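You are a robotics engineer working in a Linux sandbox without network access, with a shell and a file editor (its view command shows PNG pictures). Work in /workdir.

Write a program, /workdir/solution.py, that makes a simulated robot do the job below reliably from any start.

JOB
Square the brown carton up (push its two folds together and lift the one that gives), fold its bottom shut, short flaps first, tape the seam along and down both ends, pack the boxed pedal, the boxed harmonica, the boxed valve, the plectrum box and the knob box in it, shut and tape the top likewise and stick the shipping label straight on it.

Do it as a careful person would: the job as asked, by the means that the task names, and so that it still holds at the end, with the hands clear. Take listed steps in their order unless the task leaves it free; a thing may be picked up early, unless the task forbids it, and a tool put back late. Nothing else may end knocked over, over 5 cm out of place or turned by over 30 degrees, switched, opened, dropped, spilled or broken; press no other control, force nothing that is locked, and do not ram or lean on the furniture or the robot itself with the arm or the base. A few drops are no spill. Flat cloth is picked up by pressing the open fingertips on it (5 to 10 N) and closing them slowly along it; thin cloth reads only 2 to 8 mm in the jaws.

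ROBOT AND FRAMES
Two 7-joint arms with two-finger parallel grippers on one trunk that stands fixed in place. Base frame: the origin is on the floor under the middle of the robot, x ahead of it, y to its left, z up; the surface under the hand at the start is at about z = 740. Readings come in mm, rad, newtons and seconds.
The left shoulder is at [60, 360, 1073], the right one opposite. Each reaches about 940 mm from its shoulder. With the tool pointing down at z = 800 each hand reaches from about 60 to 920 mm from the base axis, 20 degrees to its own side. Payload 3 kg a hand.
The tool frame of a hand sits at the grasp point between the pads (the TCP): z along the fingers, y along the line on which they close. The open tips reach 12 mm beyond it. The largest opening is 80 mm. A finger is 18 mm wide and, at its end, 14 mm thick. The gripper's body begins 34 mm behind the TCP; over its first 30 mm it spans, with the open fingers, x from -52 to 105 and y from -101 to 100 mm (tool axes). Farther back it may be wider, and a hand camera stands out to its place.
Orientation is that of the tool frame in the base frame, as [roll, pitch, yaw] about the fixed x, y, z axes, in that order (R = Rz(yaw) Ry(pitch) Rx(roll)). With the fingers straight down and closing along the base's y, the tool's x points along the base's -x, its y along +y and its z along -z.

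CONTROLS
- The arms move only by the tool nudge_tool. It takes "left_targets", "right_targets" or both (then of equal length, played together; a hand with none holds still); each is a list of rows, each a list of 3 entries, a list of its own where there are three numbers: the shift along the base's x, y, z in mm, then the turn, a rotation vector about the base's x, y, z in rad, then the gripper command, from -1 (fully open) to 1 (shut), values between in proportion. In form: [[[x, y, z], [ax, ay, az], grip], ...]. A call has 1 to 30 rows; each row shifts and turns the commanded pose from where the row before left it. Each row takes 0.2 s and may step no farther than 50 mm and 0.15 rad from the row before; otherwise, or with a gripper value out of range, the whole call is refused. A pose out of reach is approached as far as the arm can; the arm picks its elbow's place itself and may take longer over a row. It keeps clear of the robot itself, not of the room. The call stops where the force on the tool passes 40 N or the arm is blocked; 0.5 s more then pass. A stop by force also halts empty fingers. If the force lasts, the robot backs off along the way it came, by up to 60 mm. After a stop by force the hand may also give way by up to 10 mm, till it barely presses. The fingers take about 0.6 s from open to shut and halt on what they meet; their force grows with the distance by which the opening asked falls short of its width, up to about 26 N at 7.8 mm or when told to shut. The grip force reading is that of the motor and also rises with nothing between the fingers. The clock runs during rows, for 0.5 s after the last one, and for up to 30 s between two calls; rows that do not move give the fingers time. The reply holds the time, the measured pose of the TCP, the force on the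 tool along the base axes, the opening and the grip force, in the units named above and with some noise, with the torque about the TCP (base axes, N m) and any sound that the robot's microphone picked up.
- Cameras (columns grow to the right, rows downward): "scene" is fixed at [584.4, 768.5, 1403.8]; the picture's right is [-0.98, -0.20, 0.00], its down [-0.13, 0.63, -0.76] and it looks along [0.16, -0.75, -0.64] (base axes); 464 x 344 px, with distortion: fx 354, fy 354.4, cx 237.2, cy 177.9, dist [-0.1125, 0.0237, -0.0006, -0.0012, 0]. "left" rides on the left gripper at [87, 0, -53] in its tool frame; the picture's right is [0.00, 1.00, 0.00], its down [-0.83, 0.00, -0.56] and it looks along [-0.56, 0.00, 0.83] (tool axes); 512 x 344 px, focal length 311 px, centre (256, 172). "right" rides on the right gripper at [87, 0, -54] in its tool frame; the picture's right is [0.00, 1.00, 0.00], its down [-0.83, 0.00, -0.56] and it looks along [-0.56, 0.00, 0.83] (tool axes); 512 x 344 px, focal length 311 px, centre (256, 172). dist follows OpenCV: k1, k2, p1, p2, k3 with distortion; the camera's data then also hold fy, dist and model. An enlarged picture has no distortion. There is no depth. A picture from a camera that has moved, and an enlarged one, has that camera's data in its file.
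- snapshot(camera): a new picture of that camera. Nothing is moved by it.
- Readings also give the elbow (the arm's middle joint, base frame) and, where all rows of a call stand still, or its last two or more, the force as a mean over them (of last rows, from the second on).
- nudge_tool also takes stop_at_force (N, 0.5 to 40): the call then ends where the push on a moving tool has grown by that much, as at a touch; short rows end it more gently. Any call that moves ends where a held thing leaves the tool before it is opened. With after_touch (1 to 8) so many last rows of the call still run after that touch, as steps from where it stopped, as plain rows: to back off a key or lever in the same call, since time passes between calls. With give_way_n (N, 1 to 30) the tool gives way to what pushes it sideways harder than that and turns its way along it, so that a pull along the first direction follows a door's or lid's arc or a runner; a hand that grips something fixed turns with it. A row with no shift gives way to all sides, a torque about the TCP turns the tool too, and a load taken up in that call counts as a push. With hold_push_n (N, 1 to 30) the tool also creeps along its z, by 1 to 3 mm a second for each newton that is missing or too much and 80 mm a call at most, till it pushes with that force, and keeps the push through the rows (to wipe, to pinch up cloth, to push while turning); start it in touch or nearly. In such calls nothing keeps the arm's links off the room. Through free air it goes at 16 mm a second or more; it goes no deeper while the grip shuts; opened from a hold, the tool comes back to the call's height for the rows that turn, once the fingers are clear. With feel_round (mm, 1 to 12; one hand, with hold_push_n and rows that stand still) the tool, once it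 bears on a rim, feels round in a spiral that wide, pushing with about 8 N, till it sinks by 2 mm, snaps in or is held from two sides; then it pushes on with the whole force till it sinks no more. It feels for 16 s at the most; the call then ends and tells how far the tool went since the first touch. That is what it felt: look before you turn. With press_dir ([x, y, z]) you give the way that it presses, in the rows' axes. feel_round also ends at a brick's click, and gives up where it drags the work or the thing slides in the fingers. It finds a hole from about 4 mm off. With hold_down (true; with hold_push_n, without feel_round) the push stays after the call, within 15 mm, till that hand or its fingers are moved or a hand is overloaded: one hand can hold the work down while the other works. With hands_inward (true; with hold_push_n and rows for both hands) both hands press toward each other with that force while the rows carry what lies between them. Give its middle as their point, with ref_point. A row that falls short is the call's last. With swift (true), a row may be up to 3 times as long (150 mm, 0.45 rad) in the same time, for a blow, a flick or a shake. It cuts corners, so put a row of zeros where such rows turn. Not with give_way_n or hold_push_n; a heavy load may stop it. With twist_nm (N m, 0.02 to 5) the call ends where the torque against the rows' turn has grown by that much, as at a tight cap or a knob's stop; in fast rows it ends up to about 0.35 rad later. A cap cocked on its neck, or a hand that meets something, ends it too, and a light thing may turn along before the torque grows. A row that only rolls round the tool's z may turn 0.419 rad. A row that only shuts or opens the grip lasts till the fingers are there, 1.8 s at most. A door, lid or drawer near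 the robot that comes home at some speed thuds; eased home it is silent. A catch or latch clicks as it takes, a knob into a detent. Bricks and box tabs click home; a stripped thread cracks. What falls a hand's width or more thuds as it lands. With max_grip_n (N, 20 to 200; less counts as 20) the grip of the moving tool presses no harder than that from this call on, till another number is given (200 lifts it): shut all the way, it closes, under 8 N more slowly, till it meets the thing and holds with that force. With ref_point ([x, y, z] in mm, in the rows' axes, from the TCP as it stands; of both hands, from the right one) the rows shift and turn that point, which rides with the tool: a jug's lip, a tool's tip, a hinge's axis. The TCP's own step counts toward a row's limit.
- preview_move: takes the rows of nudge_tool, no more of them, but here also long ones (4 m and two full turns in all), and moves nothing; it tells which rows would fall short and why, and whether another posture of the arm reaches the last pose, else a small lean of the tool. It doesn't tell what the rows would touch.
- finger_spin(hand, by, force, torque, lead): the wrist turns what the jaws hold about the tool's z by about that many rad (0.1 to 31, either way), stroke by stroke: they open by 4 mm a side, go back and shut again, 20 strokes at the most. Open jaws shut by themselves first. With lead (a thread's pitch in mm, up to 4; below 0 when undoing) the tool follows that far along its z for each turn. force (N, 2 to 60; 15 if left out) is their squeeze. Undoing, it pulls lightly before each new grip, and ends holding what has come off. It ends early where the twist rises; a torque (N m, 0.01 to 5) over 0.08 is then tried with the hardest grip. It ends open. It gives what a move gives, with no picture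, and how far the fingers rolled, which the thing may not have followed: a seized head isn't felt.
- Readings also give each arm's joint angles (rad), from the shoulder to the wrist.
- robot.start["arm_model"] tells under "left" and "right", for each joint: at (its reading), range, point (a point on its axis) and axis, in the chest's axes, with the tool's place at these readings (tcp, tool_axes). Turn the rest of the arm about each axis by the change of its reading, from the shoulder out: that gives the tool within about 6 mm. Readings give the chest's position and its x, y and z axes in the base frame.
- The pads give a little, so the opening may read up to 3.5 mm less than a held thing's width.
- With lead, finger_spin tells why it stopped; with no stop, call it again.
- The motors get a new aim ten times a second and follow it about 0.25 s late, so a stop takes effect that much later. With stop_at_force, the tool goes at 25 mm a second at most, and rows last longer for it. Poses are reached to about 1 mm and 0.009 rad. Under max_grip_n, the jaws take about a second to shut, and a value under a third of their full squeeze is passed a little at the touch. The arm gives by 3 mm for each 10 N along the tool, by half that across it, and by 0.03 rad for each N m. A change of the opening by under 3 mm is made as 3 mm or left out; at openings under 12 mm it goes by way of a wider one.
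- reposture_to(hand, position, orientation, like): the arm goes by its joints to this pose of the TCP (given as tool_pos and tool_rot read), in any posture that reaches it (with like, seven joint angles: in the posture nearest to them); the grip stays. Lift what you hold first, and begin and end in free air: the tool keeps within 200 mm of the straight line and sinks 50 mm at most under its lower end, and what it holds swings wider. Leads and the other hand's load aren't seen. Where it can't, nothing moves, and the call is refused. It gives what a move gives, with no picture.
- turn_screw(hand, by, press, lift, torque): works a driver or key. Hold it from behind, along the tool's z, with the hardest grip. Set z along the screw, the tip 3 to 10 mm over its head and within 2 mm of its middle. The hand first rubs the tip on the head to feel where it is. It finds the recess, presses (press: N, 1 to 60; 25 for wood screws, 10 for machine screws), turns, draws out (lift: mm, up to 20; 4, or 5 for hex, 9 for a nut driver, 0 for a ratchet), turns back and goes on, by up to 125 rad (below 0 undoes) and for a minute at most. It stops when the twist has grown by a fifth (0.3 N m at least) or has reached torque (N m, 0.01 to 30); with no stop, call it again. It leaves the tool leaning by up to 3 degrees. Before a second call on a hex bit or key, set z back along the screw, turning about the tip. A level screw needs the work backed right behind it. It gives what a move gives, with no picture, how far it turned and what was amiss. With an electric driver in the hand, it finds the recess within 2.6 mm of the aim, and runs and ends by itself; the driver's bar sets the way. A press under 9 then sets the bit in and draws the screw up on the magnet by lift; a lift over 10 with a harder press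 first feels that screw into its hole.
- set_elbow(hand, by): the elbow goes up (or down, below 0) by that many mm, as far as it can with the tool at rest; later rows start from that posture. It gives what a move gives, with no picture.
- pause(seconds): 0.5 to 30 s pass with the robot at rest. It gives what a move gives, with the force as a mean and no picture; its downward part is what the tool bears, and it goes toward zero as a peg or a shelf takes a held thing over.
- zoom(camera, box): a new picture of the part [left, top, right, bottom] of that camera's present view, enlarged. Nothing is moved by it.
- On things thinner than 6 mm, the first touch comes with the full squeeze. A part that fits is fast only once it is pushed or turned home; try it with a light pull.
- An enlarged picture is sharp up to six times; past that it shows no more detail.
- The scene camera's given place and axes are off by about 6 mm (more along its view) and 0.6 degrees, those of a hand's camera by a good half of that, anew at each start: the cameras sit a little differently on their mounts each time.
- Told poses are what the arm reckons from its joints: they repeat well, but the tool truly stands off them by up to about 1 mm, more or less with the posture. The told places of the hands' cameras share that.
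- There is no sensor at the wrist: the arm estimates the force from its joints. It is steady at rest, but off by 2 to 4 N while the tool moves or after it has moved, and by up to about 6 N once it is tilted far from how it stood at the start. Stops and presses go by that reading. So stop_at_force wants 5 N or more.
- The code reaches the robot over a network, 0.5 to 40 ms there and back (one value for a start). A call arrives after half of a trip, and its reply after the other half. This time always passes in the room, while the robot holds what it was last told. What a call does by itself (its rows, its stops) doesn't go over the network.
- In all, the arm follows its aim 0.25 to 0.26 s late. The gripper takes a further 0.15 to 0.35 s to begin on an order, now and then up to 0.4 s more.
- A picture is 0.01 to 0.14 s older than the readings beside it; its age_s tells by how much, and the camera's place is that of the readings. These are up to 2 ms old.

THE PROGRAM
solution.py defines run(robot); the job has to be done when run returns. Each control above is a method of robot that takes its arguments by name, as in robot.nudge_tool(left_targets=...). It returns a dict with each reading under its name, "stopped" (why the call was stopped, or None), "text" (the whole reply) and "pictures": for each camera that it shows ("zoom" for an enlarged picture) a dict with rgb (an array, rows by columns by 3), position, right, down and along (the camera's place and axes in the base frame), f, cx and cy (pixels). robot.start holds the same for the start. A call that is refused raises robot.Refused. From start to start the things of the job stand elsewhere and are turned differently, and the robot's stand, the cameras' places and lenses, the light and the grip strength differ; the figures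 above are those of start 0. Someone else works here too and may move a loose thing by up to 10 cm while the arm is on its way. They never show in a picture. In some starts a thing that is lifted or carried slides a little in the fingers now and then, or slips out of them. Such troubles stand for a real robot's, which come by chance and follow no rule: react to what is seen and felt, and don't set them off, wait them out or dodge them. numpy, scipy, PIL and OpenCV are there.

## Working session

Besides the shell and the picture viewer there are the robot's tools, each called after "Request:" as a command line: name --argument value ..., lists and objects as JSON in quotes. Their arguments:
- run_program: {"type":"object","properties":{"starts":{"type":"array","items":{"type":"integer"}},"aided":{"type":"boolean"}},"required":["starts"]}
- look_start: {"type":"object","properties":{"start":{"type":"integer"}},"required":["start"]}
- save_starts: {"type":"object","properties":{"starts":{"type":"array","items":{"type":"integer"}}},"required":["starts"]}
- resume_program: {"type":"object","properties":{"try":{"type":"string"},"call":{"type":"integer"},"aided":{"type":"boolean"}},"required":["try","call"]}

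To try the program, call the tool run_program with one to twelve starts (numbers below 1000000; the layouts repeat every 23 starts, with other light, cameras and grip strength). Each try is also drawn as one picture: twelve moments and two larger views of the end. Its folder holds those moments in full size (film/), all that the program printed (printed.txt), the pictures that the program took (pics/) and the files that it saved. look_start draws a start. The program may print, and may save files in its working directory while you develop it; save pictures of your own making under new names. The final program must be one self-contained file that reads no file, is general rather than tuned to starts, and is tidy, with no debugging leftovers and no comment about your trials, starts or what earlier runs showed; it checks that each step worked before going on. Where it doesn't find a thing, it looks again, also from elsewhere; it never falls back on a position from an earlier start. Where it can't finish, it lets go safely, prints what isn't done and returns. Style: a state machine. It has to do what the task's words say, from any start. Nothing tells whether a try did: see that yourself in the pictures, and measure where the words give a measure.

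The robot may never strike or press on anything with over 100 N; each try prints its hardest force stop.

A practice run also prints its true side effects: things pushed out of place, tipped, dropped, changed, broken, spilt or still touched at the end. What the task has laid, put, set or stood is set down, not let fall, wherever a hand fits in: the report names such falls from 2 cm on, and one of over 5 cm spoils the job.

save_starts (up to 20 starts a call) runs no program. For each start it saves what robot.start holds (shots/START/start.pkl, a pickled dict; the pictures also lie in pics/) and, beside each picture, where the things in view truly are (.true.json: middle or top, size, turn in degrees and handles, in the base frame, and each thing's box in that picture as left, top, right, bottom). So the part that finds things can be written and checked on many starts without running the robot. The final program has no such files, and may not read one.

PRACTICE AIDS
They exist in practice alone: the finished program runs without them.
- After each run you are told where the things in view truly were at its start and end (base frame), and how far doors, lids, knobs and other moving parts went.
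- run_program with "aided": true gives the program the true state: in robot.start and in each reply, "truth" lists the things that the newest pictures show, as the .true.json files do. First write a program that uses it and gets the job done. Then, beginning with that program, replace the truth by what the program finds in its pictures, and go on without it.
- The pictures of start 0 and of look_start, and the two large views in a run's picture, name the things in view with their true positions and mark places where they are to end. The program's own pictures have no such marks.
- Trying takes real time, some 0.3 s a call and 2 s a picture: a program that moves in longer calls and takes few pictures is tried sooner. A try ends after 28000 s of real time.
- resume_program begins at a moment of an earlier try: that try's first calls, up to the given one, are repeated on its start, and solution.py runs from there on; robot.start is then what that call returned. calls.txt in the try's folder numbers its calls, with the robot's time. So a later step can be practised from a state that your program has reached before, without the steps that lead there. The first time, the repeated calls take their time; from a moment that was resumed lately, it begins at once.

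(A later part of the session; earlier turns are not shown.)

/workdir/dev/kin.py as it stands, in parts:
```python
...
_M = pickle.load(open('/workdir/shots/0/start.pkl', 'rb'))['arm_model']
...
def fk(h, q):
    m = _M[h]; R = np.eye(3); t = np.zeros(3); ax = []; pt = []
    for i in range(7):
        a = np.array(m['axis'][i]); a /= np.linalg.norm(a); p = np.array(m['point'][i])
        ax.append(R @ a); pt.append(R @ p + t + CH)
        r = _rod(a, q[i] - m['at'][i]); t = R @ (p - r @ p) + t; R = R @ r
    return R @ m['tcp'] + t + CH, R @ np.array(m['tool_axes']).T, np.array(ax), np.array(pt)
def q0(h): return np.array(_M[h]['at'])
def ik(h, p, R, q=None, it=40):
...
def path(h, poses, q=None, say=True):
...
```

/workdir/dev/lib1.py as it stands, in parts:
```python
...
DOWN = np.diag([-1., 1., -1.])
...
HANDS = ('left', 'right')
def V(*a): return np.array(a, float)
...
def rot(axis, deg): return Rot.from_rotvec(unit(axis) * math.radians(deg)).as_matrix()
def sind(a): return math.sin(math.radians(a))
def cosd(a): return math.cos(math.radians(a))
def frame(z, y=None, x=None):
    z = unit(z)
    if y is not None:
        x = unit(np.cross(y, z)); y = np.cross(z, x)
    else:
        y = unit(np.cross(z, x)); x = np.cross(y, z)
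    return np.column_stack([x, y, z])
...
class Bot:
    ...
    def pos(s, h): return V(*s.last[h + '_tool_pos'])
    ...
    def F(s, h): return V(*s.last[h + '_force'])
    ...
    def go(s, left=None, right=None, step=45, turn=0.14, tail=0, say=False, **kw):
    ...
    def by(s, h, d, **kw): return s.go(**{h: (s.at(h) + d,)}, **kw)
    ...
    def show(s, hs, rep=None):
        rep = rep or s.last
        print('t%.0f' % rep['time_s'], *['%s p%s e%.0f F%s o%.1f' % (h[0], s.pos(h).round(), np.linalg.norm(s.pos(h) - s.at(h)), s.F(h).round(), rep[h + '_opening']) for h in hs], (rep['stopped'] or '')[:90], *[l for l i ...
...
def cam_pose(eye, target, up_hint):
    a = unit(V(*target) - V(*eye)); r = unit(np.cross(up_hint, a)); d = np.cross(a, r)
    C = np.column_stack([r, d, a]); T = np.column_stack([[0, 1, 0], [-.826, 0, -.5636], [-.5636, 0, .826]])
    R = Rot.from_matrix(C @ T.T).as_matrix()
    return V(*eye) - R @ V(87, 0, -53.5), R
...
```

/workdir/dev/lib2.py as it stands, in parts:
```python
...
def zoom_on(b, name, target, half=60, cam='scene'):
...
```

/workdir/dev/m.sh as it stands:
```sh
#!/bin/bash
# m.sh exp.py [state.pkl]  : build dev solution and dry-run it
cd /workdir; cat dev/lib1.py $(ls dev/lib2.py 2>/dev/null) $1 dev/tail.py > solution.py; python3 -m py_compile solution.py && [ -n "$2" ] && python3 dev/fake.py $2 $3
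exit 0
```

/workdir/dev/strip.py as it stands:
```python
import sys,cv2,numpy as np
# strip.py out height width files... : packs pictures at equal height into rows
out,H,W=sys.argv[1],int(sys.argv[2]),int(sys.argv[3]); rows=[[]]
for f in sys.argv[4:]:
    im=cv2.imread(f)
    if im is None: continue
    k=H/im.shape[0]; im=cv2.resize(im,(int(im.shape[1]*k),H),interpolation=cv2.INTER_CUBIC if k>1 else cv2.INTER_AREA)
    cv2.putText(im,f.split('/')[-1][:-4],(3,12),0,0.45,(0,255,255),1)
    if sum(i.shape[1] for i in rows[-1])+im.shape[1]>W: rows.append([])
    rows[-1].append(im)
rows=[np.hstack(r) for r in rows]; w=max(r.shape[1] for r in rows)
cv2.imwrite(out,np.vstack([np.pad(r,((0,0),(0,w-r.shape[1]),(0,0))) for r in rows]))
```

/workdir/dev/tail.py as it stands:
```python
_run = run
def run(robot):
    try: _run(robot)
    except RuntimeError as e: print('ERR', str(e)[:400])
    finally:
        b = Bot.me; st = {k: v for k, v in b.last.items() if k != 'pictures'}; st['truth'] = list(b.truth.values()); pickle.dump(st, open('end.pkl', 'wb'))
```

View /workdir/tmp/a.png

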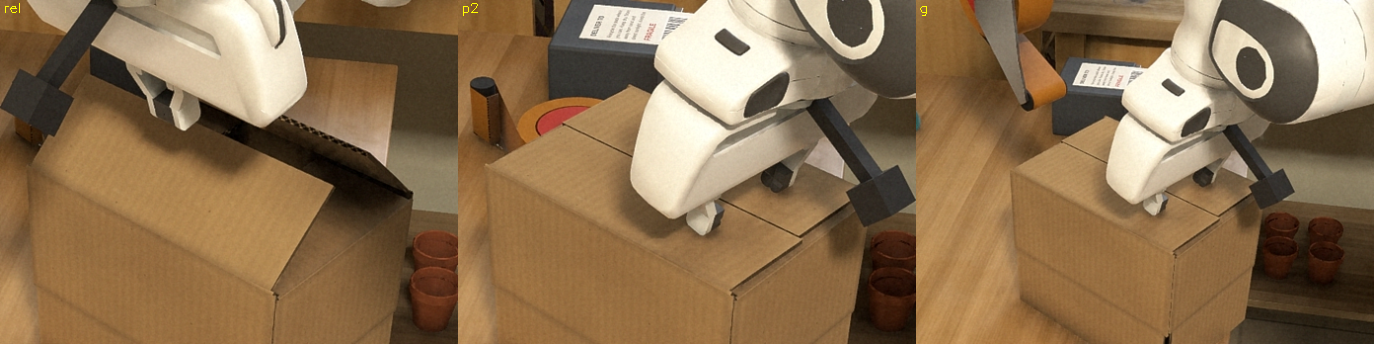

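Request:
resume_program --try "runs/036_start0" --call 179 --aided true

```text
start 0: the program ran to its end; ended at 364 s after 12 calls; force stops 0; side effects: order carton back bottom is still touched; order carton front bottom is still touched; order gun is still touched; picture: runs/037_start0/film.png
truly, at the start (base frame, mm): brown carton middle [740.0, 44.0, 742.0], turned -88.0 degrees; boxed pedal middle [875.0, 295.0, 764.0], turned -90.0 degrees; brown carton inside top [695.0, 42.0, 818.0], turned -88.0 degrees; boxed harmonica middle [795.0, 295.0, 757.0], turned -90.0 degrees; boxed valve middle [725.0, 295.0, 759.0], turned -90.0 degrees; plectrum box middle [655.0, 337.0, 756.0], turned -90.0 degrees; knob box middle [655.0, 253.0, 758.0], turned -90.0 degrees; shipping label middle [774.0, -450.0, 815.0], turned -90.0 degrees; brown carton back bottom flap middle [657.0, -109.0, 751.0], turned to 0.0 degrees (shut 90.0, open 0.0); red tape gun middle [770.0, -290.0, 769.0], turned 0.0 degrees; brown carton back wall middle [745.0, -106.0, 751.0], turned to 178.0 degrees (shut 90.0, open 0.0); brown carton back top flap middle [834.0, -103.0, 751.0], turned to 0.0 degrees (shut 90.0, open 0.0); brown carton left bottom flap middle [654.0, 76.0, 748.0], turned to 0.0 degrees (shut 90.0, open 0.0); goods board middle [765.0, 295.0, 744.0], turned -90.0 degrees; brown carton front bottom flap middle [651.0, 40.0, 742.0], turned to 0.0 degrees (shut 90.0, open 0.0); label feeder middle [800.0, -450.0, 777.0], turned -90.0 degrees
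truly, at the end (base frame, mm): brown carton middle [640.0, -78.0, 866.0], turned -32.0 degrees; boxed pedal middle [875.0, 295.0, 764.0], turned -90.0 degrees; boxed harmonica middle [795.0, 295.0, 757.0], turned -90.0 degrees; boxed valve middle [725.0, 295.0, 759.0], turned -90.0 degrees; plectrum box middle [655.0, 337.0, 756.0], turned -90.0 degrees; knob box middle [655.0, 253.0, 758.0], turned -90.0 degrees; shipping label middle [774.0, -450.0, 815.0], turned -90.0 degrees; brown carton left bottom flap middle [616.0, 28.0, 913.0], turned to 89.5 degrees (shut 90.0, open 0.0); red tape gun middle [807.0, -91.0, 1070.0], turned -32.0 degrees; brown carton back bottom flap middle [697.0, 23.0, 920.0], turned to 86.2 degrees (shut 90.0, open 0.0); brown carton front bottom flap middle [660.0, -45.0, 920.0], turned to 86.2 degrees (shut 90.0, open 0.0); brown carton left wall middle [583.0, 48.0, 866.0], turned to 91.4 degrees (shut 90.0, open 0.0); brown carton back wall middle [717.0, 55.0, 866.0], turned to 88.6 degrees (shut 90.0, open 0.0); brown carton right bottom flap middle [741.0, -51.0, 913.0], turned to 89.5 degrees (shut 90.0, open 0.0); brown carton left top flap middle [583.0, 48.0, 781.0], turned to -0.0 degrees (shut 90.0, open 0.0); brown carton right wall middle [774.0, -70.0, 866.0], turned to 91.4 degrees (shut 90.0, open 0.0)
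truly, parts that move: brown carton back bottom flap turns from 90 (shut) to 0 (open) degrees: 0 at the start, -37.4 to 90.3 on the way, 86.2 at the end; brown carton back wall turns from 90 (shut) to 0 (open) degrees: 178 at the start, 87.9 to 178 on the way, 88.6 at the end; brown carton back top flap turns from 90 (shut) to 0 (open) degrees: 0 at the start, 0 to 1 on the way, 0.8 at the end; brown carton left bottom flap turns from 90 (shut) to 0 (open) degrees: 0 at the start, 0 to 90 on the way, 89.5 at the end; brown carton front bottom flap turns from 90 (shut) to 0 (open) degrees: 0 at the start, -37.8 to 90.3 on the way, 86.2 at the end; brown carton right bottom flap turns from 90 (shut) to 0 (open) degrees: 83.4 at the start, 83.4 to 90 on the way, 89.5 at the end; brown carton left wall turns from 90 (shut) to 0 (open) degrees: 88.8 at the start, 88.8 to 92.1 on the way, 91.4 at the end; brown carton right wall turns from 90 (shut) to 0 (open) degrees: 88.8 at the start, 88.8 to 92.1 on the way, 91.4 at the end
t353 r p[ 853. -121. 1044.] e1 F[-2. -0. -6.] o21.8 
   roller t -141.0 m -0.3 z 868.5
t356 r p[ 836. -111. 1044.] e0 F[-1. -2. -7.] o22.0 stopped in row 9 (right hand): the force on the tool changed by as much as was asked; the 
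   roller t -124.3 m -0.7 z 867.6
t357 r p[ 835. -110. 1044.] e2 F[ 2. -3. -7.] o22.0 
   roller t -122.8 m -0.3 z 867.5
> w0 t357 ([640, -77, 866], -32.0, 90) bb=86 fb=86 lb=90 rb=90 gun [-41.4  17.9  12.8] FL [-2.  2.  7.] FR [ 2. -3. -7.] []
t360 r p[ 834. -110. 1088.] e2 F[ 1. -4. -9.] o22.2 
   roller t -121.6 m -1.2 z 911.6
> w1 t360 ([640, -77, 866], -32.0, 90) bb=86 fb=86 lb=90 rb=90 gun [-41.2  17.9  13.2] FL [-2.  2.  7.] FR [ 1. -4. -9.] []
t362 r p[ 832. -108. 1103.] e2 F[ 3. -4. -8.] o22.2 
   roller t -116.1 m -0.5 z 926.9
> w2 t362 ([640, -77, 866], -32.0, 90) bb=86 fb=86 lb=90 rb=90 gun [-41.4  17.3  13.4] FL [-2.  2.  7.] FR [ 3. -4. -8.] []
t364 r p[ 787.  -80. 1109.] e7 F[ 7. -5.  4.] o28.2 
   roller t -67.3 m 1.6 z 932.2
> w3 t364 ([640, -78, 866], -32.0, 90) bb=86 fb=86 lb=90 rb=90 gun [-33.6  27.9  11.6] FL [-1.  2.  6.] FR [ 7. -5.  4.] []
```

```bash
cd /workdir; python3 dev/strip.py tmp/a.png 344 1900 runs/037_start0/{w0,w1,w2,w3}.png; ls runs/037_start0/film
```

```text
00_308s.png
01_308s.png
02_328s.png
03_328s.png
04_328s.png
05_351s.png
06_351s.png
07_357s.png
08_357s.png
09_357s.png
10_364s.png
11_364s.png
```

View /workdir/tmp/a.png

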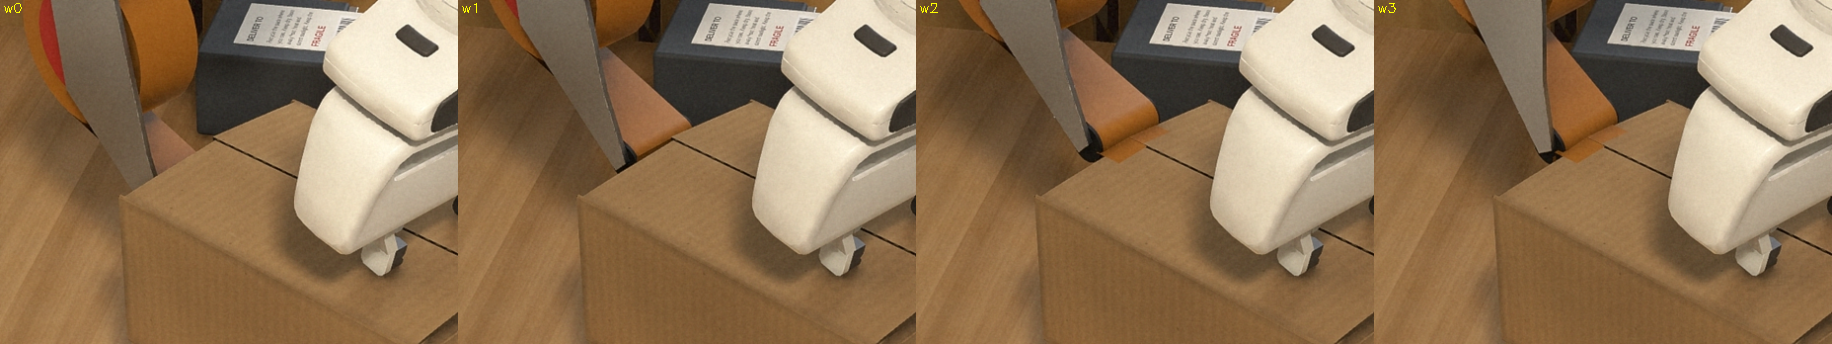

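```bash
cd /workdir
cat > dev/e16.py <<'EOF'
def run(robot):
    b = Bot(robot); psi = 32; b.strict = False
    c1 = V(679.5, -12, 0)
    T = V(-cosd(psi), sind(psi), 0); M = V(sind(psi), cosd(psi), 0)
    G = rot(Y, 17.4); roller = V(-175.5, -33.3, 55.7)
    def gun(t, z, th):
        R = rot(Z, -psi) @ rot(Y, th - 90) @ frame(Y, x=Z) @ G.T
        return c1 + t * T + z * Z - R @ roller, R
    def where():
        p = b.pos('right') + b.R('right') @ roller - c1; print('   roller t %.1f m %.1f z %.1f' % (p @ T, p @ M, p[2]))
    b.show(HANDS)
    b.go(left=(None,), tail=5, hold_push_n=24, hold_down=True, say=True)
    b.go(right=[gun(-150, 940, 100), gun(-140, 864, 100)], step=20); b.show(HANDS)
    b.go(right=gun(-121, 864, 100), step=3, say=True)
    b.go(right=gun(-121, 917, 100), step=5, say=True)
    b.go(right=[gun(-113.5 - 9 * cosd(a), 918.5 + 12 * sind(a), 100) for a in (0, 30, 60, 90)] + [gun(-103, 930, 95), gun(-100, 927, 95)], step=4, say=True); where(); zoom_on(b, 'w2', c1 + 900 * Z - 100 * T, 50)
    b.go(right=gun(-70, 927, 95), step=5, say=True); where(); zoom_on(b, 'w3', c1 + 900 * Z - 60 * T, 50)
    b.go(right=gun(-50, 927, 95), step=5, say=True); where()
    b.by('left', 30 * Z, step=10); b.by('left', 60 * Z + 100 * T + 100 * M);  zoom_on(b, 'w4', c1 + 900 * Z - 30 * T, 50)
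    b.go(left=(V(560, 330, 1050), DOWN))
    b.go(right=gun(20, 927, 90), step=5, say=True); where(); zoom_on(b, 'w5', c1 + 900 * Z, 50)
    b.go(right=gun(105, 927, 80), step=5, say=True); where(); zoom_on(b, 'w6', c1 + 900 * Z + 30 * T, 50)
EOF
dev/m.sh dev/e16.py runs/036_start0/end.pkl
```

```text
dry run ok 18 calls 28 s
```

Request:
resume_program --try "runs/036_start0" --call 179 --aided true

```text
start 0: the program ran to its end; ended at 380 s after 18 calls; force stops 0; side effects: order gun is still touched; picture: runs/038_start0/film.png
truly, at the start (base frame, mm): brown carton middle [740.0, 44.0, 742.0], turned -88.0 degrees; boxed pedal middle [875.0, 295.0, 764.0], turned -90.0 degrees; brown carton inside top [695.0, 42.0, 818.0], turned -88.0 degrees; boxed harmonica middle [795.0, 295.0, 757.0], turned -90.0 degrees; boxed valve middle [725.0, 295.0, 759.0], turned -90.0 degrees; plectrum box middle [655.0, 337.0, 756.0], turned -90.0 degrees; knob box middle [655.0, 253.0, 758.0], turned -90.0 degrees; shipping label middle [774.0, -450.0, 815.0], turned -90.0 degrees; brown carton back bottom flap middle [657.0, -109.0, 751.0], turned to 0.0 degrees (shut 90.0, open 0.0); red tape gun middle [770.0, -290.0, 769.0], turned 0.0 degrees; brown carton back wall middle [745.0, -106.0, 751.0], turned to 178.0 degrees (shut 90.0, open 0.0); brown carton back top flap middle [834.0, -103.0, 751.0], turned to 0.0 degrees (shut 90.0, open 0.0); brown carton left bottom flap middle [654.0, 76.0, 748.0], turned to 0.0 degrees (shut 90.0, open 0.0); goods board middle [765.0, 295.0, 744.0], turned -90.0 degrees; brown carton front bottom flap middle [651.0, 40.0, 742.0], turned to 0.0 degrees (shut 90.0, open 0.0); label feeder middle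 [800.0, -450.0, 777.0], turned -90.0 degrees
truly, at the end (base frame, mm): brown carton middle [634.0, -75.0, 871.0], turned -32.0 degrees; boxed pedal middle [875.0, 295.0, 764.0], turned -90.0 degrees; brown carton inside top [673.0, -9.0, 916.0], turned -32.0 degrees; boxed harmonica middle [795.0, 295.0, 757.0], turned -90.0 degrees; boxed valve middle [725.0, 295.0, 759.0], turned -90.0 degrees; plectrum box middle [655.0, 337.0, 756.0], turned -90.0 degrees; knob box middle [655.0, 253.0, 758.0], turned -90.0 degrees; shipping label middle [774.0, -450.0, 815.0], turned -90.0 degrees; red tape gun middle [612.0, 28.0, 1079.0], turned -31.0 degrees; brown carton left bottom flap middle [609.0, 32.0, 914.0], turned to 90.0 degrees (shut 90.0, open 0.0); brown carton back bottom flap middle [690.0, 26.0, 921.0], turned to 90.3 degrees (shut 90.0, open 0.0); brown carton front bottom flap middle [652.0, -42.0, 921.0], turned to 90.3 degrees (shut 90.0, open 0.0); brown carton left wall middle [578.0, 50.0, 866.0], turned to 91.5 degrees (shut 90.0, open 0.0); brown carton right bottom flap middle [733.0, -48.0, 921.0], turned to 90.0 degrees (shut 90.0, open 0.0); brown carton back wall middle [712.0, 58.0, 871.0], turned to 88.5 degrees (shut 90.0, open 0.0); brown carton right wall middle [768.0, -68.0, 876.0], turned to 91.5 degrees (shut 90.0, open 0.0)
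truly, parts that move: brown carton back bottom flap turns from 90 (shut) to 0 (open) degrees: 0 at the start, 0 to 90.3 on the way, 90.3 at the end; brown carton back wall turns from 90 (shut) to 0 (open) degrees: 178 at the start, 88.5 to 178 on the way, 88.5 at the end; brown carton back top flap turns from 90 (shut) to 0 (open) degrees: 0 at the start, 0 to 0.3 on the way, 0.3 at the end; brown carton left bottom flap turns from 90 (shut) to 0 (open) degrees: 0 at the start, 0 to 90 on the way, 90 at the end; brown carton front bottom flap turns from 90 (shut) to 0 (open) degrees: 0 at the start, 0 to 90.3 on the way, 90.3 at the end; brown carton left wall turns from 90 (shut) to 0 (open) degrees: 91.5 at the start, 91.5 to 91.5 on the way, 91.5 at the end; brown carton right bottom flap turns from 90 (shut) to 0 (open) degrees: 90 at the start, 90 to 90 on the way, 90 at the end; brown carton left top flap turns from 90 (shut) to 0 (open) degrees: -0 at the start, -0 to -0 on the way, -0 at the end
t351 l p[629.  19. 933.] e0 F[-2.  2. 18.] o59.0 r p[ 825. -119. 1142.] e0 F[-2. -2. -8.] o21.8 
t352 l p[629.  19. 933.] e0 F[-4.  4. 23.] o59.0 
t354 l p[629.  19. 933.] e0 F[-5.  4. 24.] o59.2 r p[ 853. -121. 1041.] e1 F[-1.  0. -9.] o21.8 
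t356 r p[ 838. -112. 1041.] e2 F[ 1. -3. -8.] o22.0 
t359 r p[ 838. -112. 1093.] e2 F[-0. -2. -9.] o22.0 
t363 r p[ 806.  -93. 1111.] e4 F[-1. -2.  0.] o21.8 
   roller t -99.8 m -0.4 z 930.7
> w2 t363 ([640, -78, 866], -32.0, 90) bb=90 fb=90 lb=90 rb=90 gun [-40.7  16.   13.1] FL [-3.  3. 22.] FR [-1. -2.  0.] []
t365 r p[ 780.  -76. 1111.] e3 F[ 1. -2.  0.] o21.8 
   roller t -69.5 m -0.1 z 930.5
> w3 t365 ([640, -78, 866], -32.0, 90) bb=90 fb=90 lb=90 rb=90 gun [-40.6  16.7  12.4] FL [-2.  3. 22.] FR [ 1. -2.  0.] []
t366 r p[ 764.  -66. 1111.] e4 F[ 2. -2.  0.] o21.8 
   roller t -50.3 m -0.5 z 930.8
t367 l p[628.  19. 951.] e12 F[ 1.  1. -2.] o60.0 
t368 l p[ 597.  157. 1010.] e12 F[-0.  0. -0.] o60.0 
> w4 t368 ([640, -78, 866], -32.0, 90) bb=90 fb=90 lb=90 rb=90 gun [-41.3  16.8  13.1] FL [-0.  0. -0.] FR [-1. -2.  2.] []
t370 l p[ 560.  331. 1038.] e12 F[ 0. -2. -0.] o60.0 
t374 r p[ 692.  -20. 1115.] e4 F[ 2. -3.  3.] o21.8 
   roller t 19.0 m 0.5 z 930.6
> w5 t374 None bb=90 fb=90 lb=90 rb=90 gun [-40.6  16.8  12.6] FL [ 0. -1. -0.] FR [ 2. -3.  3.] []
t380 r p[ 592.   41. 1117.] e4 F[-1. -2.  6.] o21.8 
   roller t 102.8 m -0.1 z 930.3
> w6 t380 ([634, -75, 871], -32.0, 90) bb=90 fb=90 lb=90 rb=90 gun [-40.3  17.1  12. ] FL [ 2. -2. -2.] FR [-1. -2.  6.] []
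```

```bash
cd /workdir; python3 dev/strip.py tmp/a.png 300 1300 runs/038_start0/w{2,3,4,5,6}.png
```

```text
(no output)
```

View /workdir/tmp/a.png

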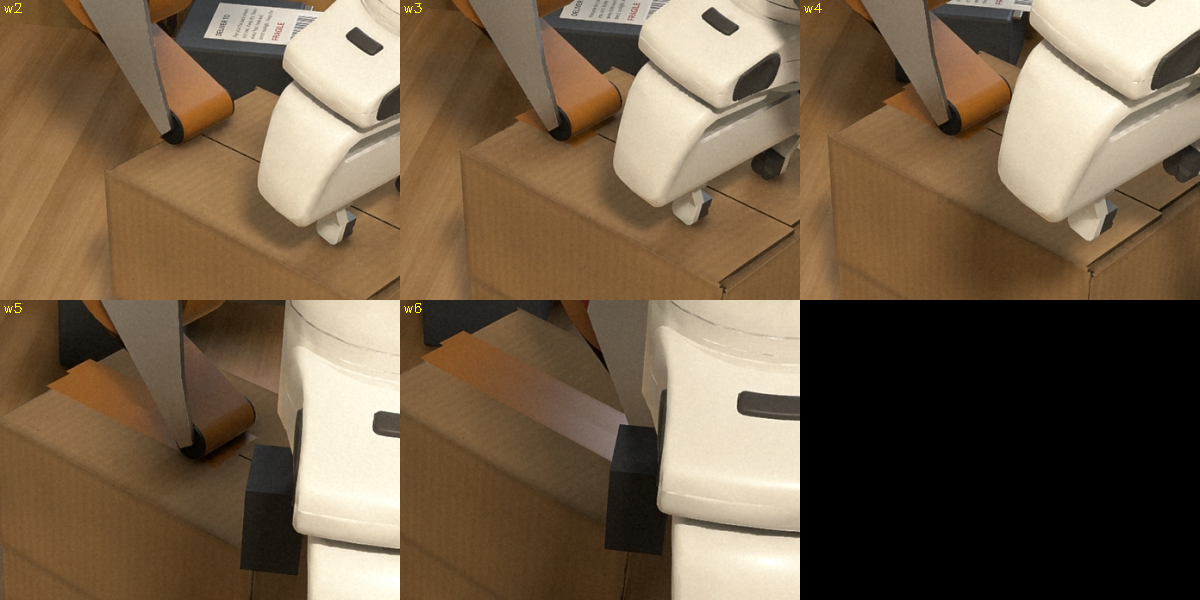

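View /workdir/runs/038_start0/film.png

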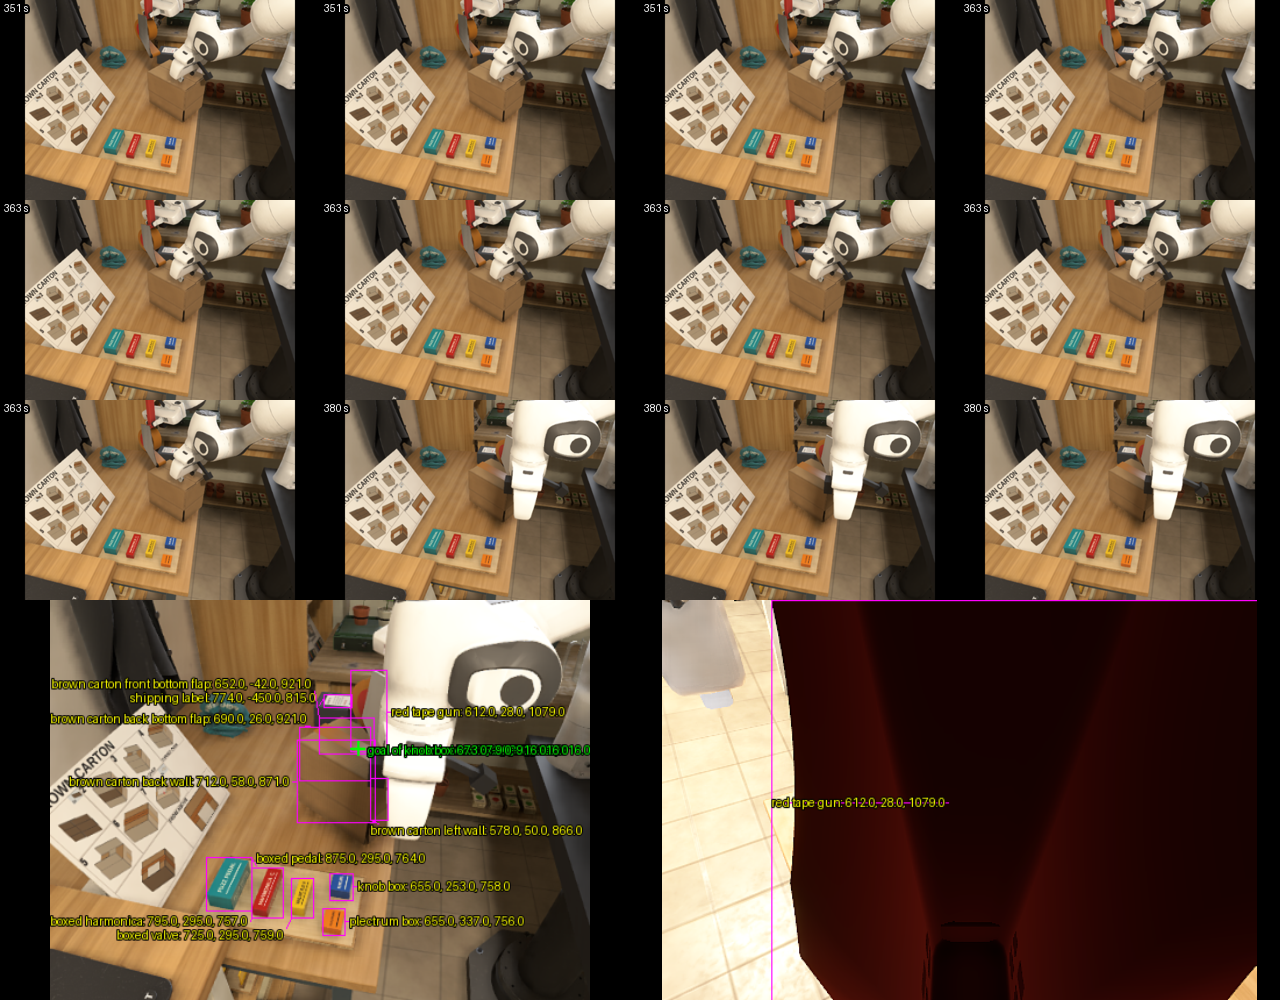

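```bash
cd /workdir; tail -20 runs/038_start0/calls.txt | tr '\n' ';'; cat >> dev/lib2.py <<'EOF'
class Tape:
    G = rot(Y, 17.4); roller = V(-175.5, -33.3, 55.7)
    def __init__(s, b, c, psi): s.b = b; s.c = V(c[0], c[1], 0); s.psi = psi; s.T = V(-cosd(psi), sind(psi), 0); s.M = V(sind(psi), cosd(psi), 0)
    def P(s, t, m, z): return s.c + t * s.T + m * s.M + z * Z
    def gun(s, t, z, th):
        R = rot(Z, -s.psi) @ rot(Y, th - 90) @ frame(Y, x=Z) @ s.G.T
        return s.P(t, 0, z) - R @ s.roller, R
    def where(s):
        p = s.b.pos('right') + s.b.R('right') @ s.roller - s.c; F = s.b.F('right')
        print('   roller t %.1f m %.1f z %.1f  Ft %.1f Fz %.1f o%.1f' % (p @ s.T, p @ s.M, p[2], F @ s.T, F[2], s.b.last['right_opening']), s.b.last['right_joint angles'])
EOF
cat > dev/e17.py <<'EOF'
def run(robot):
    b = Bot(robot); b.strict = False; k = Tape(b, (679.5, -12), 32); T, M, gun = k.T, k.M, k.gun
    b.cmd['right'] = (b.pos('right') - 3.6 * Z, b.R('right'))
    RL = frame(-Z * cosd(15) - M * sind(15), x=M)
    b.go(right=gun(60, 928, 60), step=8); k.where()
    b.go(left=[(k.P(-70, 130, 1000), RL, 0), (k.P(-70, 55, 950),), (k.P(-70, 52, 933),)], say=True)
    b.go(left=(None,), tail=5, hold_push_n=22, hold_down=True, say=True)
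    b.go(right=gun(105, 928, 35), step=8); k.where()
    b.go(right=[gun(113.5 + 9 * sind(a), 918.5 + 9.5 * cosd(a), 35) for a in (0, 30, 60, 90)], step=4); k.where(); zoom_on(b, 'n0', k.P(100, 0, 890), 50)
    b.go(right=gun(120, 890, 30), step=5); k.where(); zoom_on(b, 'n1', k.P(100, 0, 890), 50)
    b.go(right=gun(120, 850, 30), step=5); k.where(); zoom_on(b, 'n2', k.P(100, 0, 890), 50)
    b.go(right=gun(124, 850, 50), step=5, turn=.05); k.where(); zoom_on(b, 'n3', k.P(100, 0, 890), 50)
    b.go(right=gun(128, 850, 65), step=5, turn=.05); k.where(); zoom_on(b, 'n4', k.P(100, 0, 890), 50)
    b.go(right=gun(170, 850, 65), step=5); k.where(); zoom_on(b, 'n5', k.P(100, 0, 890), 50)
EOF
dev/m.sh dev/e17.py
```

```text
178 350.6 s nudge_tool;179 350.6 s zoom;180 352.4 s nudge_tool;181 354.3 s nudge_tool;182 356.2 s nudge_tool;183 358.9 s nudge_tool;184 362.6 s nudge_tool;185 362.6 s snapshot;186 362.7 s zoom;187 364.6 s nudge_tool;188 364.6 s zoom;189 365.9 s nudge_tool;190 367.2 s nudge_tool;191 368.5 s nudge_tool;192 368.5 s zoom;193 370.2 s nudge_tool;194 374.3 s nudge_tool;195 374.4 s zoom;196 379.7 s nudge_tool;197 379.7 s zoom;
```

Request:
resume_program --try "runs/038_start0" --call 195 --aided true

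```text
start 0: the program ran to its end; ended at 402 s after 17 calls; force stops 0; side effects: order gun is still touched; picture: runs/039_start0/film.png
truly, at the start (base frame, mm): brown carton middle [740.0, 44.0, 742.0], turned -88.0 degrees; boxed pedal middle [875.0, 295.0, 764.0], turned -90.0 degrees; brown carton inside top [695.0, 42.0, 818.0], turned -88.0 degrees; boxed harmonica middle [795.0, 295.0, 757.0], turned -90.0 degrees; boxed valve middle [725.0, 295.0, 759.0], turned -90.0 degrees; plectrum box middle [655.0, 337.0, 756.0], turned -90.0 degrees; knob box middle [655.0, 253.0, 758.0], turned -90.0 degrees; shipping label middle [774.0, -450.0, 815.0], turned -90.0 degrees; brown carton back bottom flap middle [657.0, -109.0, 751.0], turned to 0.0 degrees (shut 90.0, open 0.0); red tape gun middle [770.0, -290.0, 769.0], turned 0.0 degrees; brown carton back wall middle [745.0, -106.0, 751.0], turned to 178.0 degrees (shut 90.0, open 0.0); brown carton back top flap middle [834.0, -103.0, 751.0], turned to 0.0 degrees (shut 90.0, open 0.0); brown carton left bottom flap middle [654.0, 76.0, 748.0], turned to 0.0 degrees (shut 90.0, open 0.0); goods board middle [765.0, 295.0, 744.0], turned -90.0 degrees; brown carton front bottom flap middle [651.0, 40.0, 742.0], turned to 0.0 degrees (shut 90.0, open 0.0); label feeder middle [800.0, -450.0, 777.0], turned -90.0 degrees
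truly, at the end (base frame, mm): brown carton middle [640.0, -78.0, 866.0], turned -32.0 degrees; boxed pedal middle [875.0, 295.0, 764.0], turned -90.0 degrees; brown carton inside top [680.0, -12.0, 911.0], turned -32.0 degrees; boxed harmonica middle [795.0, 295.0, 757.0], turned -90.0 degrees; boxed valve middle [725.0, 295.0, 759.0], turned -90.0 degrees; plectrum box middle [655.0, 337.0, 756.0], turned -90.0 degrees; knob box middle [655.0, 253.0, 758.0], turned -90.0 degrees; shipping label middle [774.0, -450.0, 815.0], turned -90.0 degrees; red tape gun middle [539.0, 76.0, 1088.0], turned -30.0 degrees; brown carton back bottom flap middle [697.0, 23.0, 917.0], turned to 90.3 degrees (shut 90.0, open 0.0); brown carton back wall middle [718.0, 55.0, 866.0], turned to 88.5 degrees (shut 90.0, open 0.0); brown carton right wall middle [774.0, -70.0, 866.0], turned to 91.5 degrees (shut 90.0, open 0.0); brown carton front bottom flap middle [660.0, -45.0, 917.0], turned to 90.2 degrees (shut 90.0, open 0.0); brown carton left bottom flap middle [617.0, 29.0, 913.0], turned to 90.0 degrees (shut 90.0, open 0.0); brown carton back top flap middle [717.0, 55.0, 778.0], turned to 0.6 degrees (shut 90.0, open 0.0); brown carton left wall middle [584.0, 48.0, 866.0], turned to 91.5 degrees (shut 90.0, open 0.0)
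truly, parts that move: brown carton back bottom flap turns from 90 (shut) to 0 (open) degrees: 0 at the start, 0 to 90.3 on the way, 90.3 at the end; brown carton back wall turns from 90 (shut) to 0 (open) degrees: 178 at the start, 88.5 to 178 on the way, 88.5 at the end; brown carton back top flap turns from 90 (shut) to 0 (open) degrees: 0 at the start, 0 to 0.6 on the way, 0.6 at the end; brown carton left bottom flap turns from 90 (shut) to 0 (open) degrees: 0 at the start, 0 to 90 on the way, 90 at the end; brown carton front bottom flap turns from 90 (shut) to 0 (open) degrees: 0 at the start, 0 to 90.3 on the way, 90.2 at the end; brown carton left wall turns from 90 (shut) to 0 (open) degrees: 91.5 at the start, 91.5 to 91.5 on the way, 91.5 at the end; brown carton left top flap turns from 90 (shut) to 0 (open) degrees: -0 at the start, -0 to -0 on the way, -0 at the end; brown carton right wall turns from 90 (shut) to 0 (open) degrees: 91.5 at the start, 91.5 to 91.5 on the way, 91.5 at the end
   roller t 57.9 m 0.4 z 929.7  Ft 0.2 Fz -2.2 o22.0 [-0.059, 0.134, 0.756, 2.044, 2.723, 0.319, -0.288]
t382 l p[ 790.   79. 1001.] e111 F[ 1. -1.  1.] o0.0 
t384 l p[785.  72. 971.] e0 F[ 2. -1.  2.] o0.0 
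   roller t 101.4 m 1.6 z 928.2  Ft 0.5 Fz -4.2 o22.0 [2.351, 1.515, -1.58, 2.279, 2.857, 0.703, 0.759]
t392 r p[ 475.  117. 1062.] e17 F[-2. -0. -3.] o22.0 
   roller t 110.3 m 1.4 z 928.7  Ft 1.0 Fz -3.0 o22.0 [2.368, 1.499, -1.578, 2.274, 2.855, 0.674, 0.747]
> n0 t392 ([640, -78, 866], -32.0, 90) bb=90 bt=1 fb=90 lb=90 gun [-39.8  18.1  12.3] FL [-0. -1. -2.] FR [-2. -0. -3.] []
t392 r p[ 475.  117. 1062.] e56 F[-2. -0. -3.] o22.0 
   roller t 110.3 m 1.4 z 928.7  Ft 1.0 Fz -3.0 o22.0 [2.368, 1.499, -1.578, 2.274, 2.855, 0.674, 0.747]
> n1 t392 ([640, -78, 866], -32.0, 90) bb=90 bt=1 fb=90 lb=90 gun [-39.8  18.1  12.3] FL [-0. -1. -2.] FR [-2. -0. -3.] []
t393 r p[ 475.  117. 1062.] e94 F[-2. -0. -3.] o22.0 
   roller t 110.3 m 1.4 z 928.7  Ft 1.0 Fz -3.1 o22.0 [2.368, 1.499, -1.578, 2.274, 2.855, 0.674, 0.747]
> n2 t393 ([640, -78, 866], -32.0, 90) bb=90 bt=1 fb=90 lb=90 gun [-39.8  18.1  12.3] FL [-0. -1. -2.] FR [-2. -0. -3.] []
t396 r p[ 514.   92. 1104.] e94 F[-2. -2. -8.] o21.8 
   roller t 119.0 m 1.3 z 933.2  Ft 0.4 Fz -8.3 o21.8 [2.276, 1.206, -1.656, 2.269, 2.625, 0.801, 0.955]
> n3 t396 ([640, -78, 866], -32.0, 90) bb=90 bt=1 fb=90 lb=90 gun [-39.9  16.9  12.6] FL [-0. -0. -2.] FR [-2. -2. -8.] []
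t399 r p[ 550.   70. 1122.] e94 F[-4. -0. -8.] o21.8 
   roller t 123.1 m 1.6 z 937.7  Ft 3.0 Fz -8.4 o21.8 [2.175, 1.035, -1.679, 2.232, 2.475, 0.899, 1.126]
> n4 t399 ([640, -78, 866], -32.0, 90) bb=90 bt=1 fb=90 lb=90 gun [-40.6  16.8  12.4] FL [ 0. -0.  0.] FR [-4. -0. -8.] []
t402 r p[ 513.   92. 1122.] e93 F[ 0. -1. -8.] o21.8 
   roller t 166.1 m 0.9 z 937.0  Ft -0.6 Fz -7.8 o21.8 [2.286, 1.059, -1.691, 2.26, 2.492, 0.827, 1.157]
> n5 t402 ([640, -78, 866], -32.0, 90) bb=90 bt=1 fb=90 lb=90 gun [-39.9  17.6  12.7] FL [0. 0. 0.] FR [ 0. -1. -8.] []
```

```bash
cd /workdir; python3 dev/strip.py tmp/a.png 300 1300 runs/039_start0/n{0,1,2,3,4,5}.png
```

```text
(no output)
```

View /workdir/tmp/a.png

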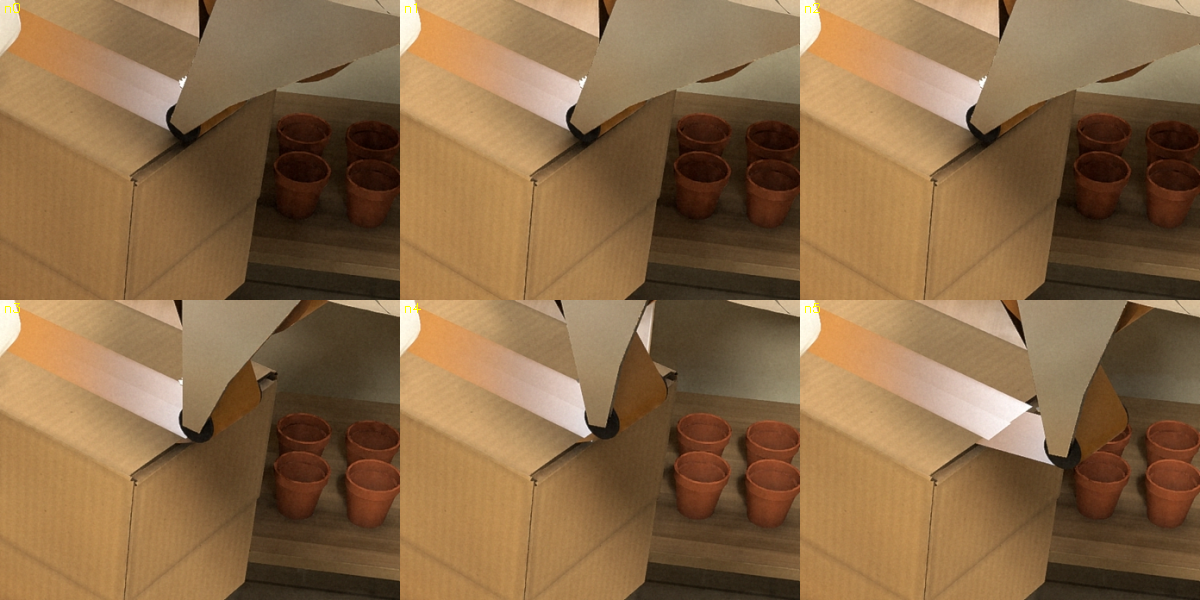

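```bash
cd /workdir
cat > /tmp/k2.py <<'EOF'
import sys; sys.path.insert(0,'/workdir/dev'); import kin
exec(open('/workdir/dev/lib1.py').read())
G = rot(Y, 17.4); roller = V(-174.5, -32.3, 55.7)
RG = rot(Y, -17) @ DOWN
lo,hi=np.array(kin._M['right']['range']).T
def follow(poses,q):
    out=[]
    for p,R in poses:
        p0,R0=kin.fk('right',q)[:2]; rv=Rot.from_matrix(R@R0.T).as_rotvec(); k=int(max(1,np.linalg.norm(p-p0)/30,np.linalg.norm(rv)/.15)); w=0; m=9; sw=0; jump=0
        for i in range(1,k+1):
            q1,e,a=kin.ik('right',p0+(p-p0)*i/k,Rot.from_rotvec(rv*i/k).as_matrix()@R0,q,it=15); jump=max(jump,np.abs(q1-q).max()); q=q1
            w=max(w,e,a); m=min(m,np.minimum(q-lo,hi-q).min()); pt=kin.fk('right',q)[3]; sw=max(sw,np.linalg.norm(pt[4]-pt[0]))
        out.append((w,m,sw,jump,q))
    return out
if __name__=='__main__':
  for psi in (50,60,70,80,90):
    T = V(-cosd(psi), sind(psi), 0)
    xc=556+10+113.5*cosd(psi)+78.5*sind(psi)
    for top in (918.5,848):
      line=''
      for yc in (-130,-60,0,60):
        c1=V(xc,yc,0)
        def gun(t, z, th):
            R = rot(Z, -psi) @ rot(Y, th - 90) @ frame(Y, x=Z) @ G.T
            return c1 + t * T + (z+top) * Z - R @ roller, R
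        o=follow([(V(728,-307,770),RG),(V(728,-307,1070),RG),gun(-170,30,100),gun(-125,-55,130),gun(-125,10,120),gun(-100,10,90),gun(30,10,80),gun(125,10,35),gun(125,-70,30),gun(128,-70,60)],kin.q0('right'))[2:]
        line+=' | e%3.0f m%.2f sw%.0f j%.1f q5 %4.1f %4.1f'%(max(v[0] for v in o),min(v[1] for v in o),max(v[2] for v in o),max(v[3] for v in o),o[1][4][4],o[-2][4][4])
      print(psi,int(xc),int(top),line)
EOF
time python3 /tmp/k2.py
```

```text
50 699 918  | e  7 m0.00 sw640 j1.3 q5  1.6  2.9 | e  1 m0.00 sw637 j1.0 q5  1.7  2.9 | e  0 m0.00 sw641 j0.7 q5  1.7  2.9 | e  0 m0.00 sw667 j0.5 q5  1.7  2.9
50 699 848  | e 17 m0.00 sw648 j1.2 q5  1.6  2.9 | e 12 m0.00 sw645 j0.8 q5  1.7  2.9 | e  7 m0.00 sw649 j0.8 q5  1.7  2.9 | e  3 m0.00 sw681 j0.5 q5  1.7  2.9
60 690 918  | e  0 m0.00 sw596 j1.1 q5  1.8  2.9 | e  0 m0.00 sw630 j0.6 q5  1.9  2.9 | e  0 m0.00 sw685 j0.5 q5  2.0  2.8 | e 14 m0.00 sw716 j0.4 q5  2.1  2.9
60 690 848  | e  7 m0.00 sw597 j1.0 q5  1.9  2.9 | e  1 m0.00 sw633 j0.7 q5  2.0  2.2 | e  0 m0.00 sw696 j0.5 q5  2.1  2.7 | e 21 m0.00 sw717 j0.5 q5  2.2  2.9
70 678 918  | e  0 m0.00 sw638 j0.9 q5  2.1  2.9 | e  1 m0.00 sw697 j0.8 q5  2.3  2.9 | e 24 m0.00 sw708 j0.9 q5  2.4  2.9 | e 54 m0.00 sw715 j0.6 q5  2.5  2.9
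70 678 848  | e  0 m0.00 sw650 j1.0 q5  2.2  2.8 | e  5 m0.00 sw702 j0.7 q5  2.3  2.9 | e 29 m0.00 sw711 j1.0 q5  2.4  2.9 | e 60 m0.00 sw717 j1.0 q5  2.6  2.9
80 663 918  | e  9 m0.00 sw684 j1.7 q5  2.4  2.9 | e 32 m0.00 sw699 j1.5 q5  2.6  2.9 | e 57 m0.00 sw708 j1.3 q5  2.7  2.9 | e 88 m0.00 sw714 j1.0 q5  2.9  2.9
80 663 848  | e 12 m0.00 sw690 j1.6 q5  2.4  2.9 | e 37 m0.00 sw703 j1.4 q5  2.6  2.9 | e 63 m0.00 sw710 j1.3 q5  2.8  2.9 | e 94 m0.00 sw715 j1.4 q5  2.9  2.9
90 644 918  | e114 m0.00 sw548 j0.9 q5 -2.9 -2.9 | e192 m0.00 sw554 j0.7 q5 -2.9 -2.9 | e310 m0.00 sw564 j1.5 q5 -2.9 -2.4 | e203 m0.00 sw719 j1.3 q5 -2.9 -2.9
90 644 848  | e 70 m0.00 sw547 j0.9 q5 -2.9 -2.9 | e132 m0.00 sw547 j1.4 q5 -2.9 -2.9 | e 22 m0.00 sw713 j1.3 q5 -2.9 -2.4 | e169 m0.00 sw719 j2.1 q5 -2.9 -1.9
real	0m6.976s
user	0m6.967s
sys	0m0.088s
```

```bash
cd /workdir; tail -1 runs/039_start0/calls.txt; cat > dev/e18.py <<'EOF'
def run(robot):
    b = Bot(robot); b.strict = False; k = Tape(b, (679.5, -12), 32); T, M, gun = k.T, k.M, k.gun
    b.go(left=[(V(700, 250, 1000), frame(-Z, x=M))]); b.go(left=cam_pose(k.P(150, 230, 900), k.P(130, 0, 895), -Z), say=True)
    P = k.P(135, 0, 900)
    def see(n): k.where(); zoom_on(b, n, P, 110, 'left')
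    see('c0')
    b.go(right=gun(175, 915, 80), step=5); see('c1')
    b.go(right=gun(175, 895, 85), step=5); see('c2')
    b.go(right=gun(170, 878, 88), step=5); see('c3')
    b.go(right=gun(172, 876, 96), step=5); see('c4')
    b.go(right=gun(215, 920, 90), step=5); see('c5')
EOF
dev/m.sh dev/e18.py runs/039_start0/end.pkl
```

```text
212 401.5 s zoom
dry run ok 19 calls 18 s
```

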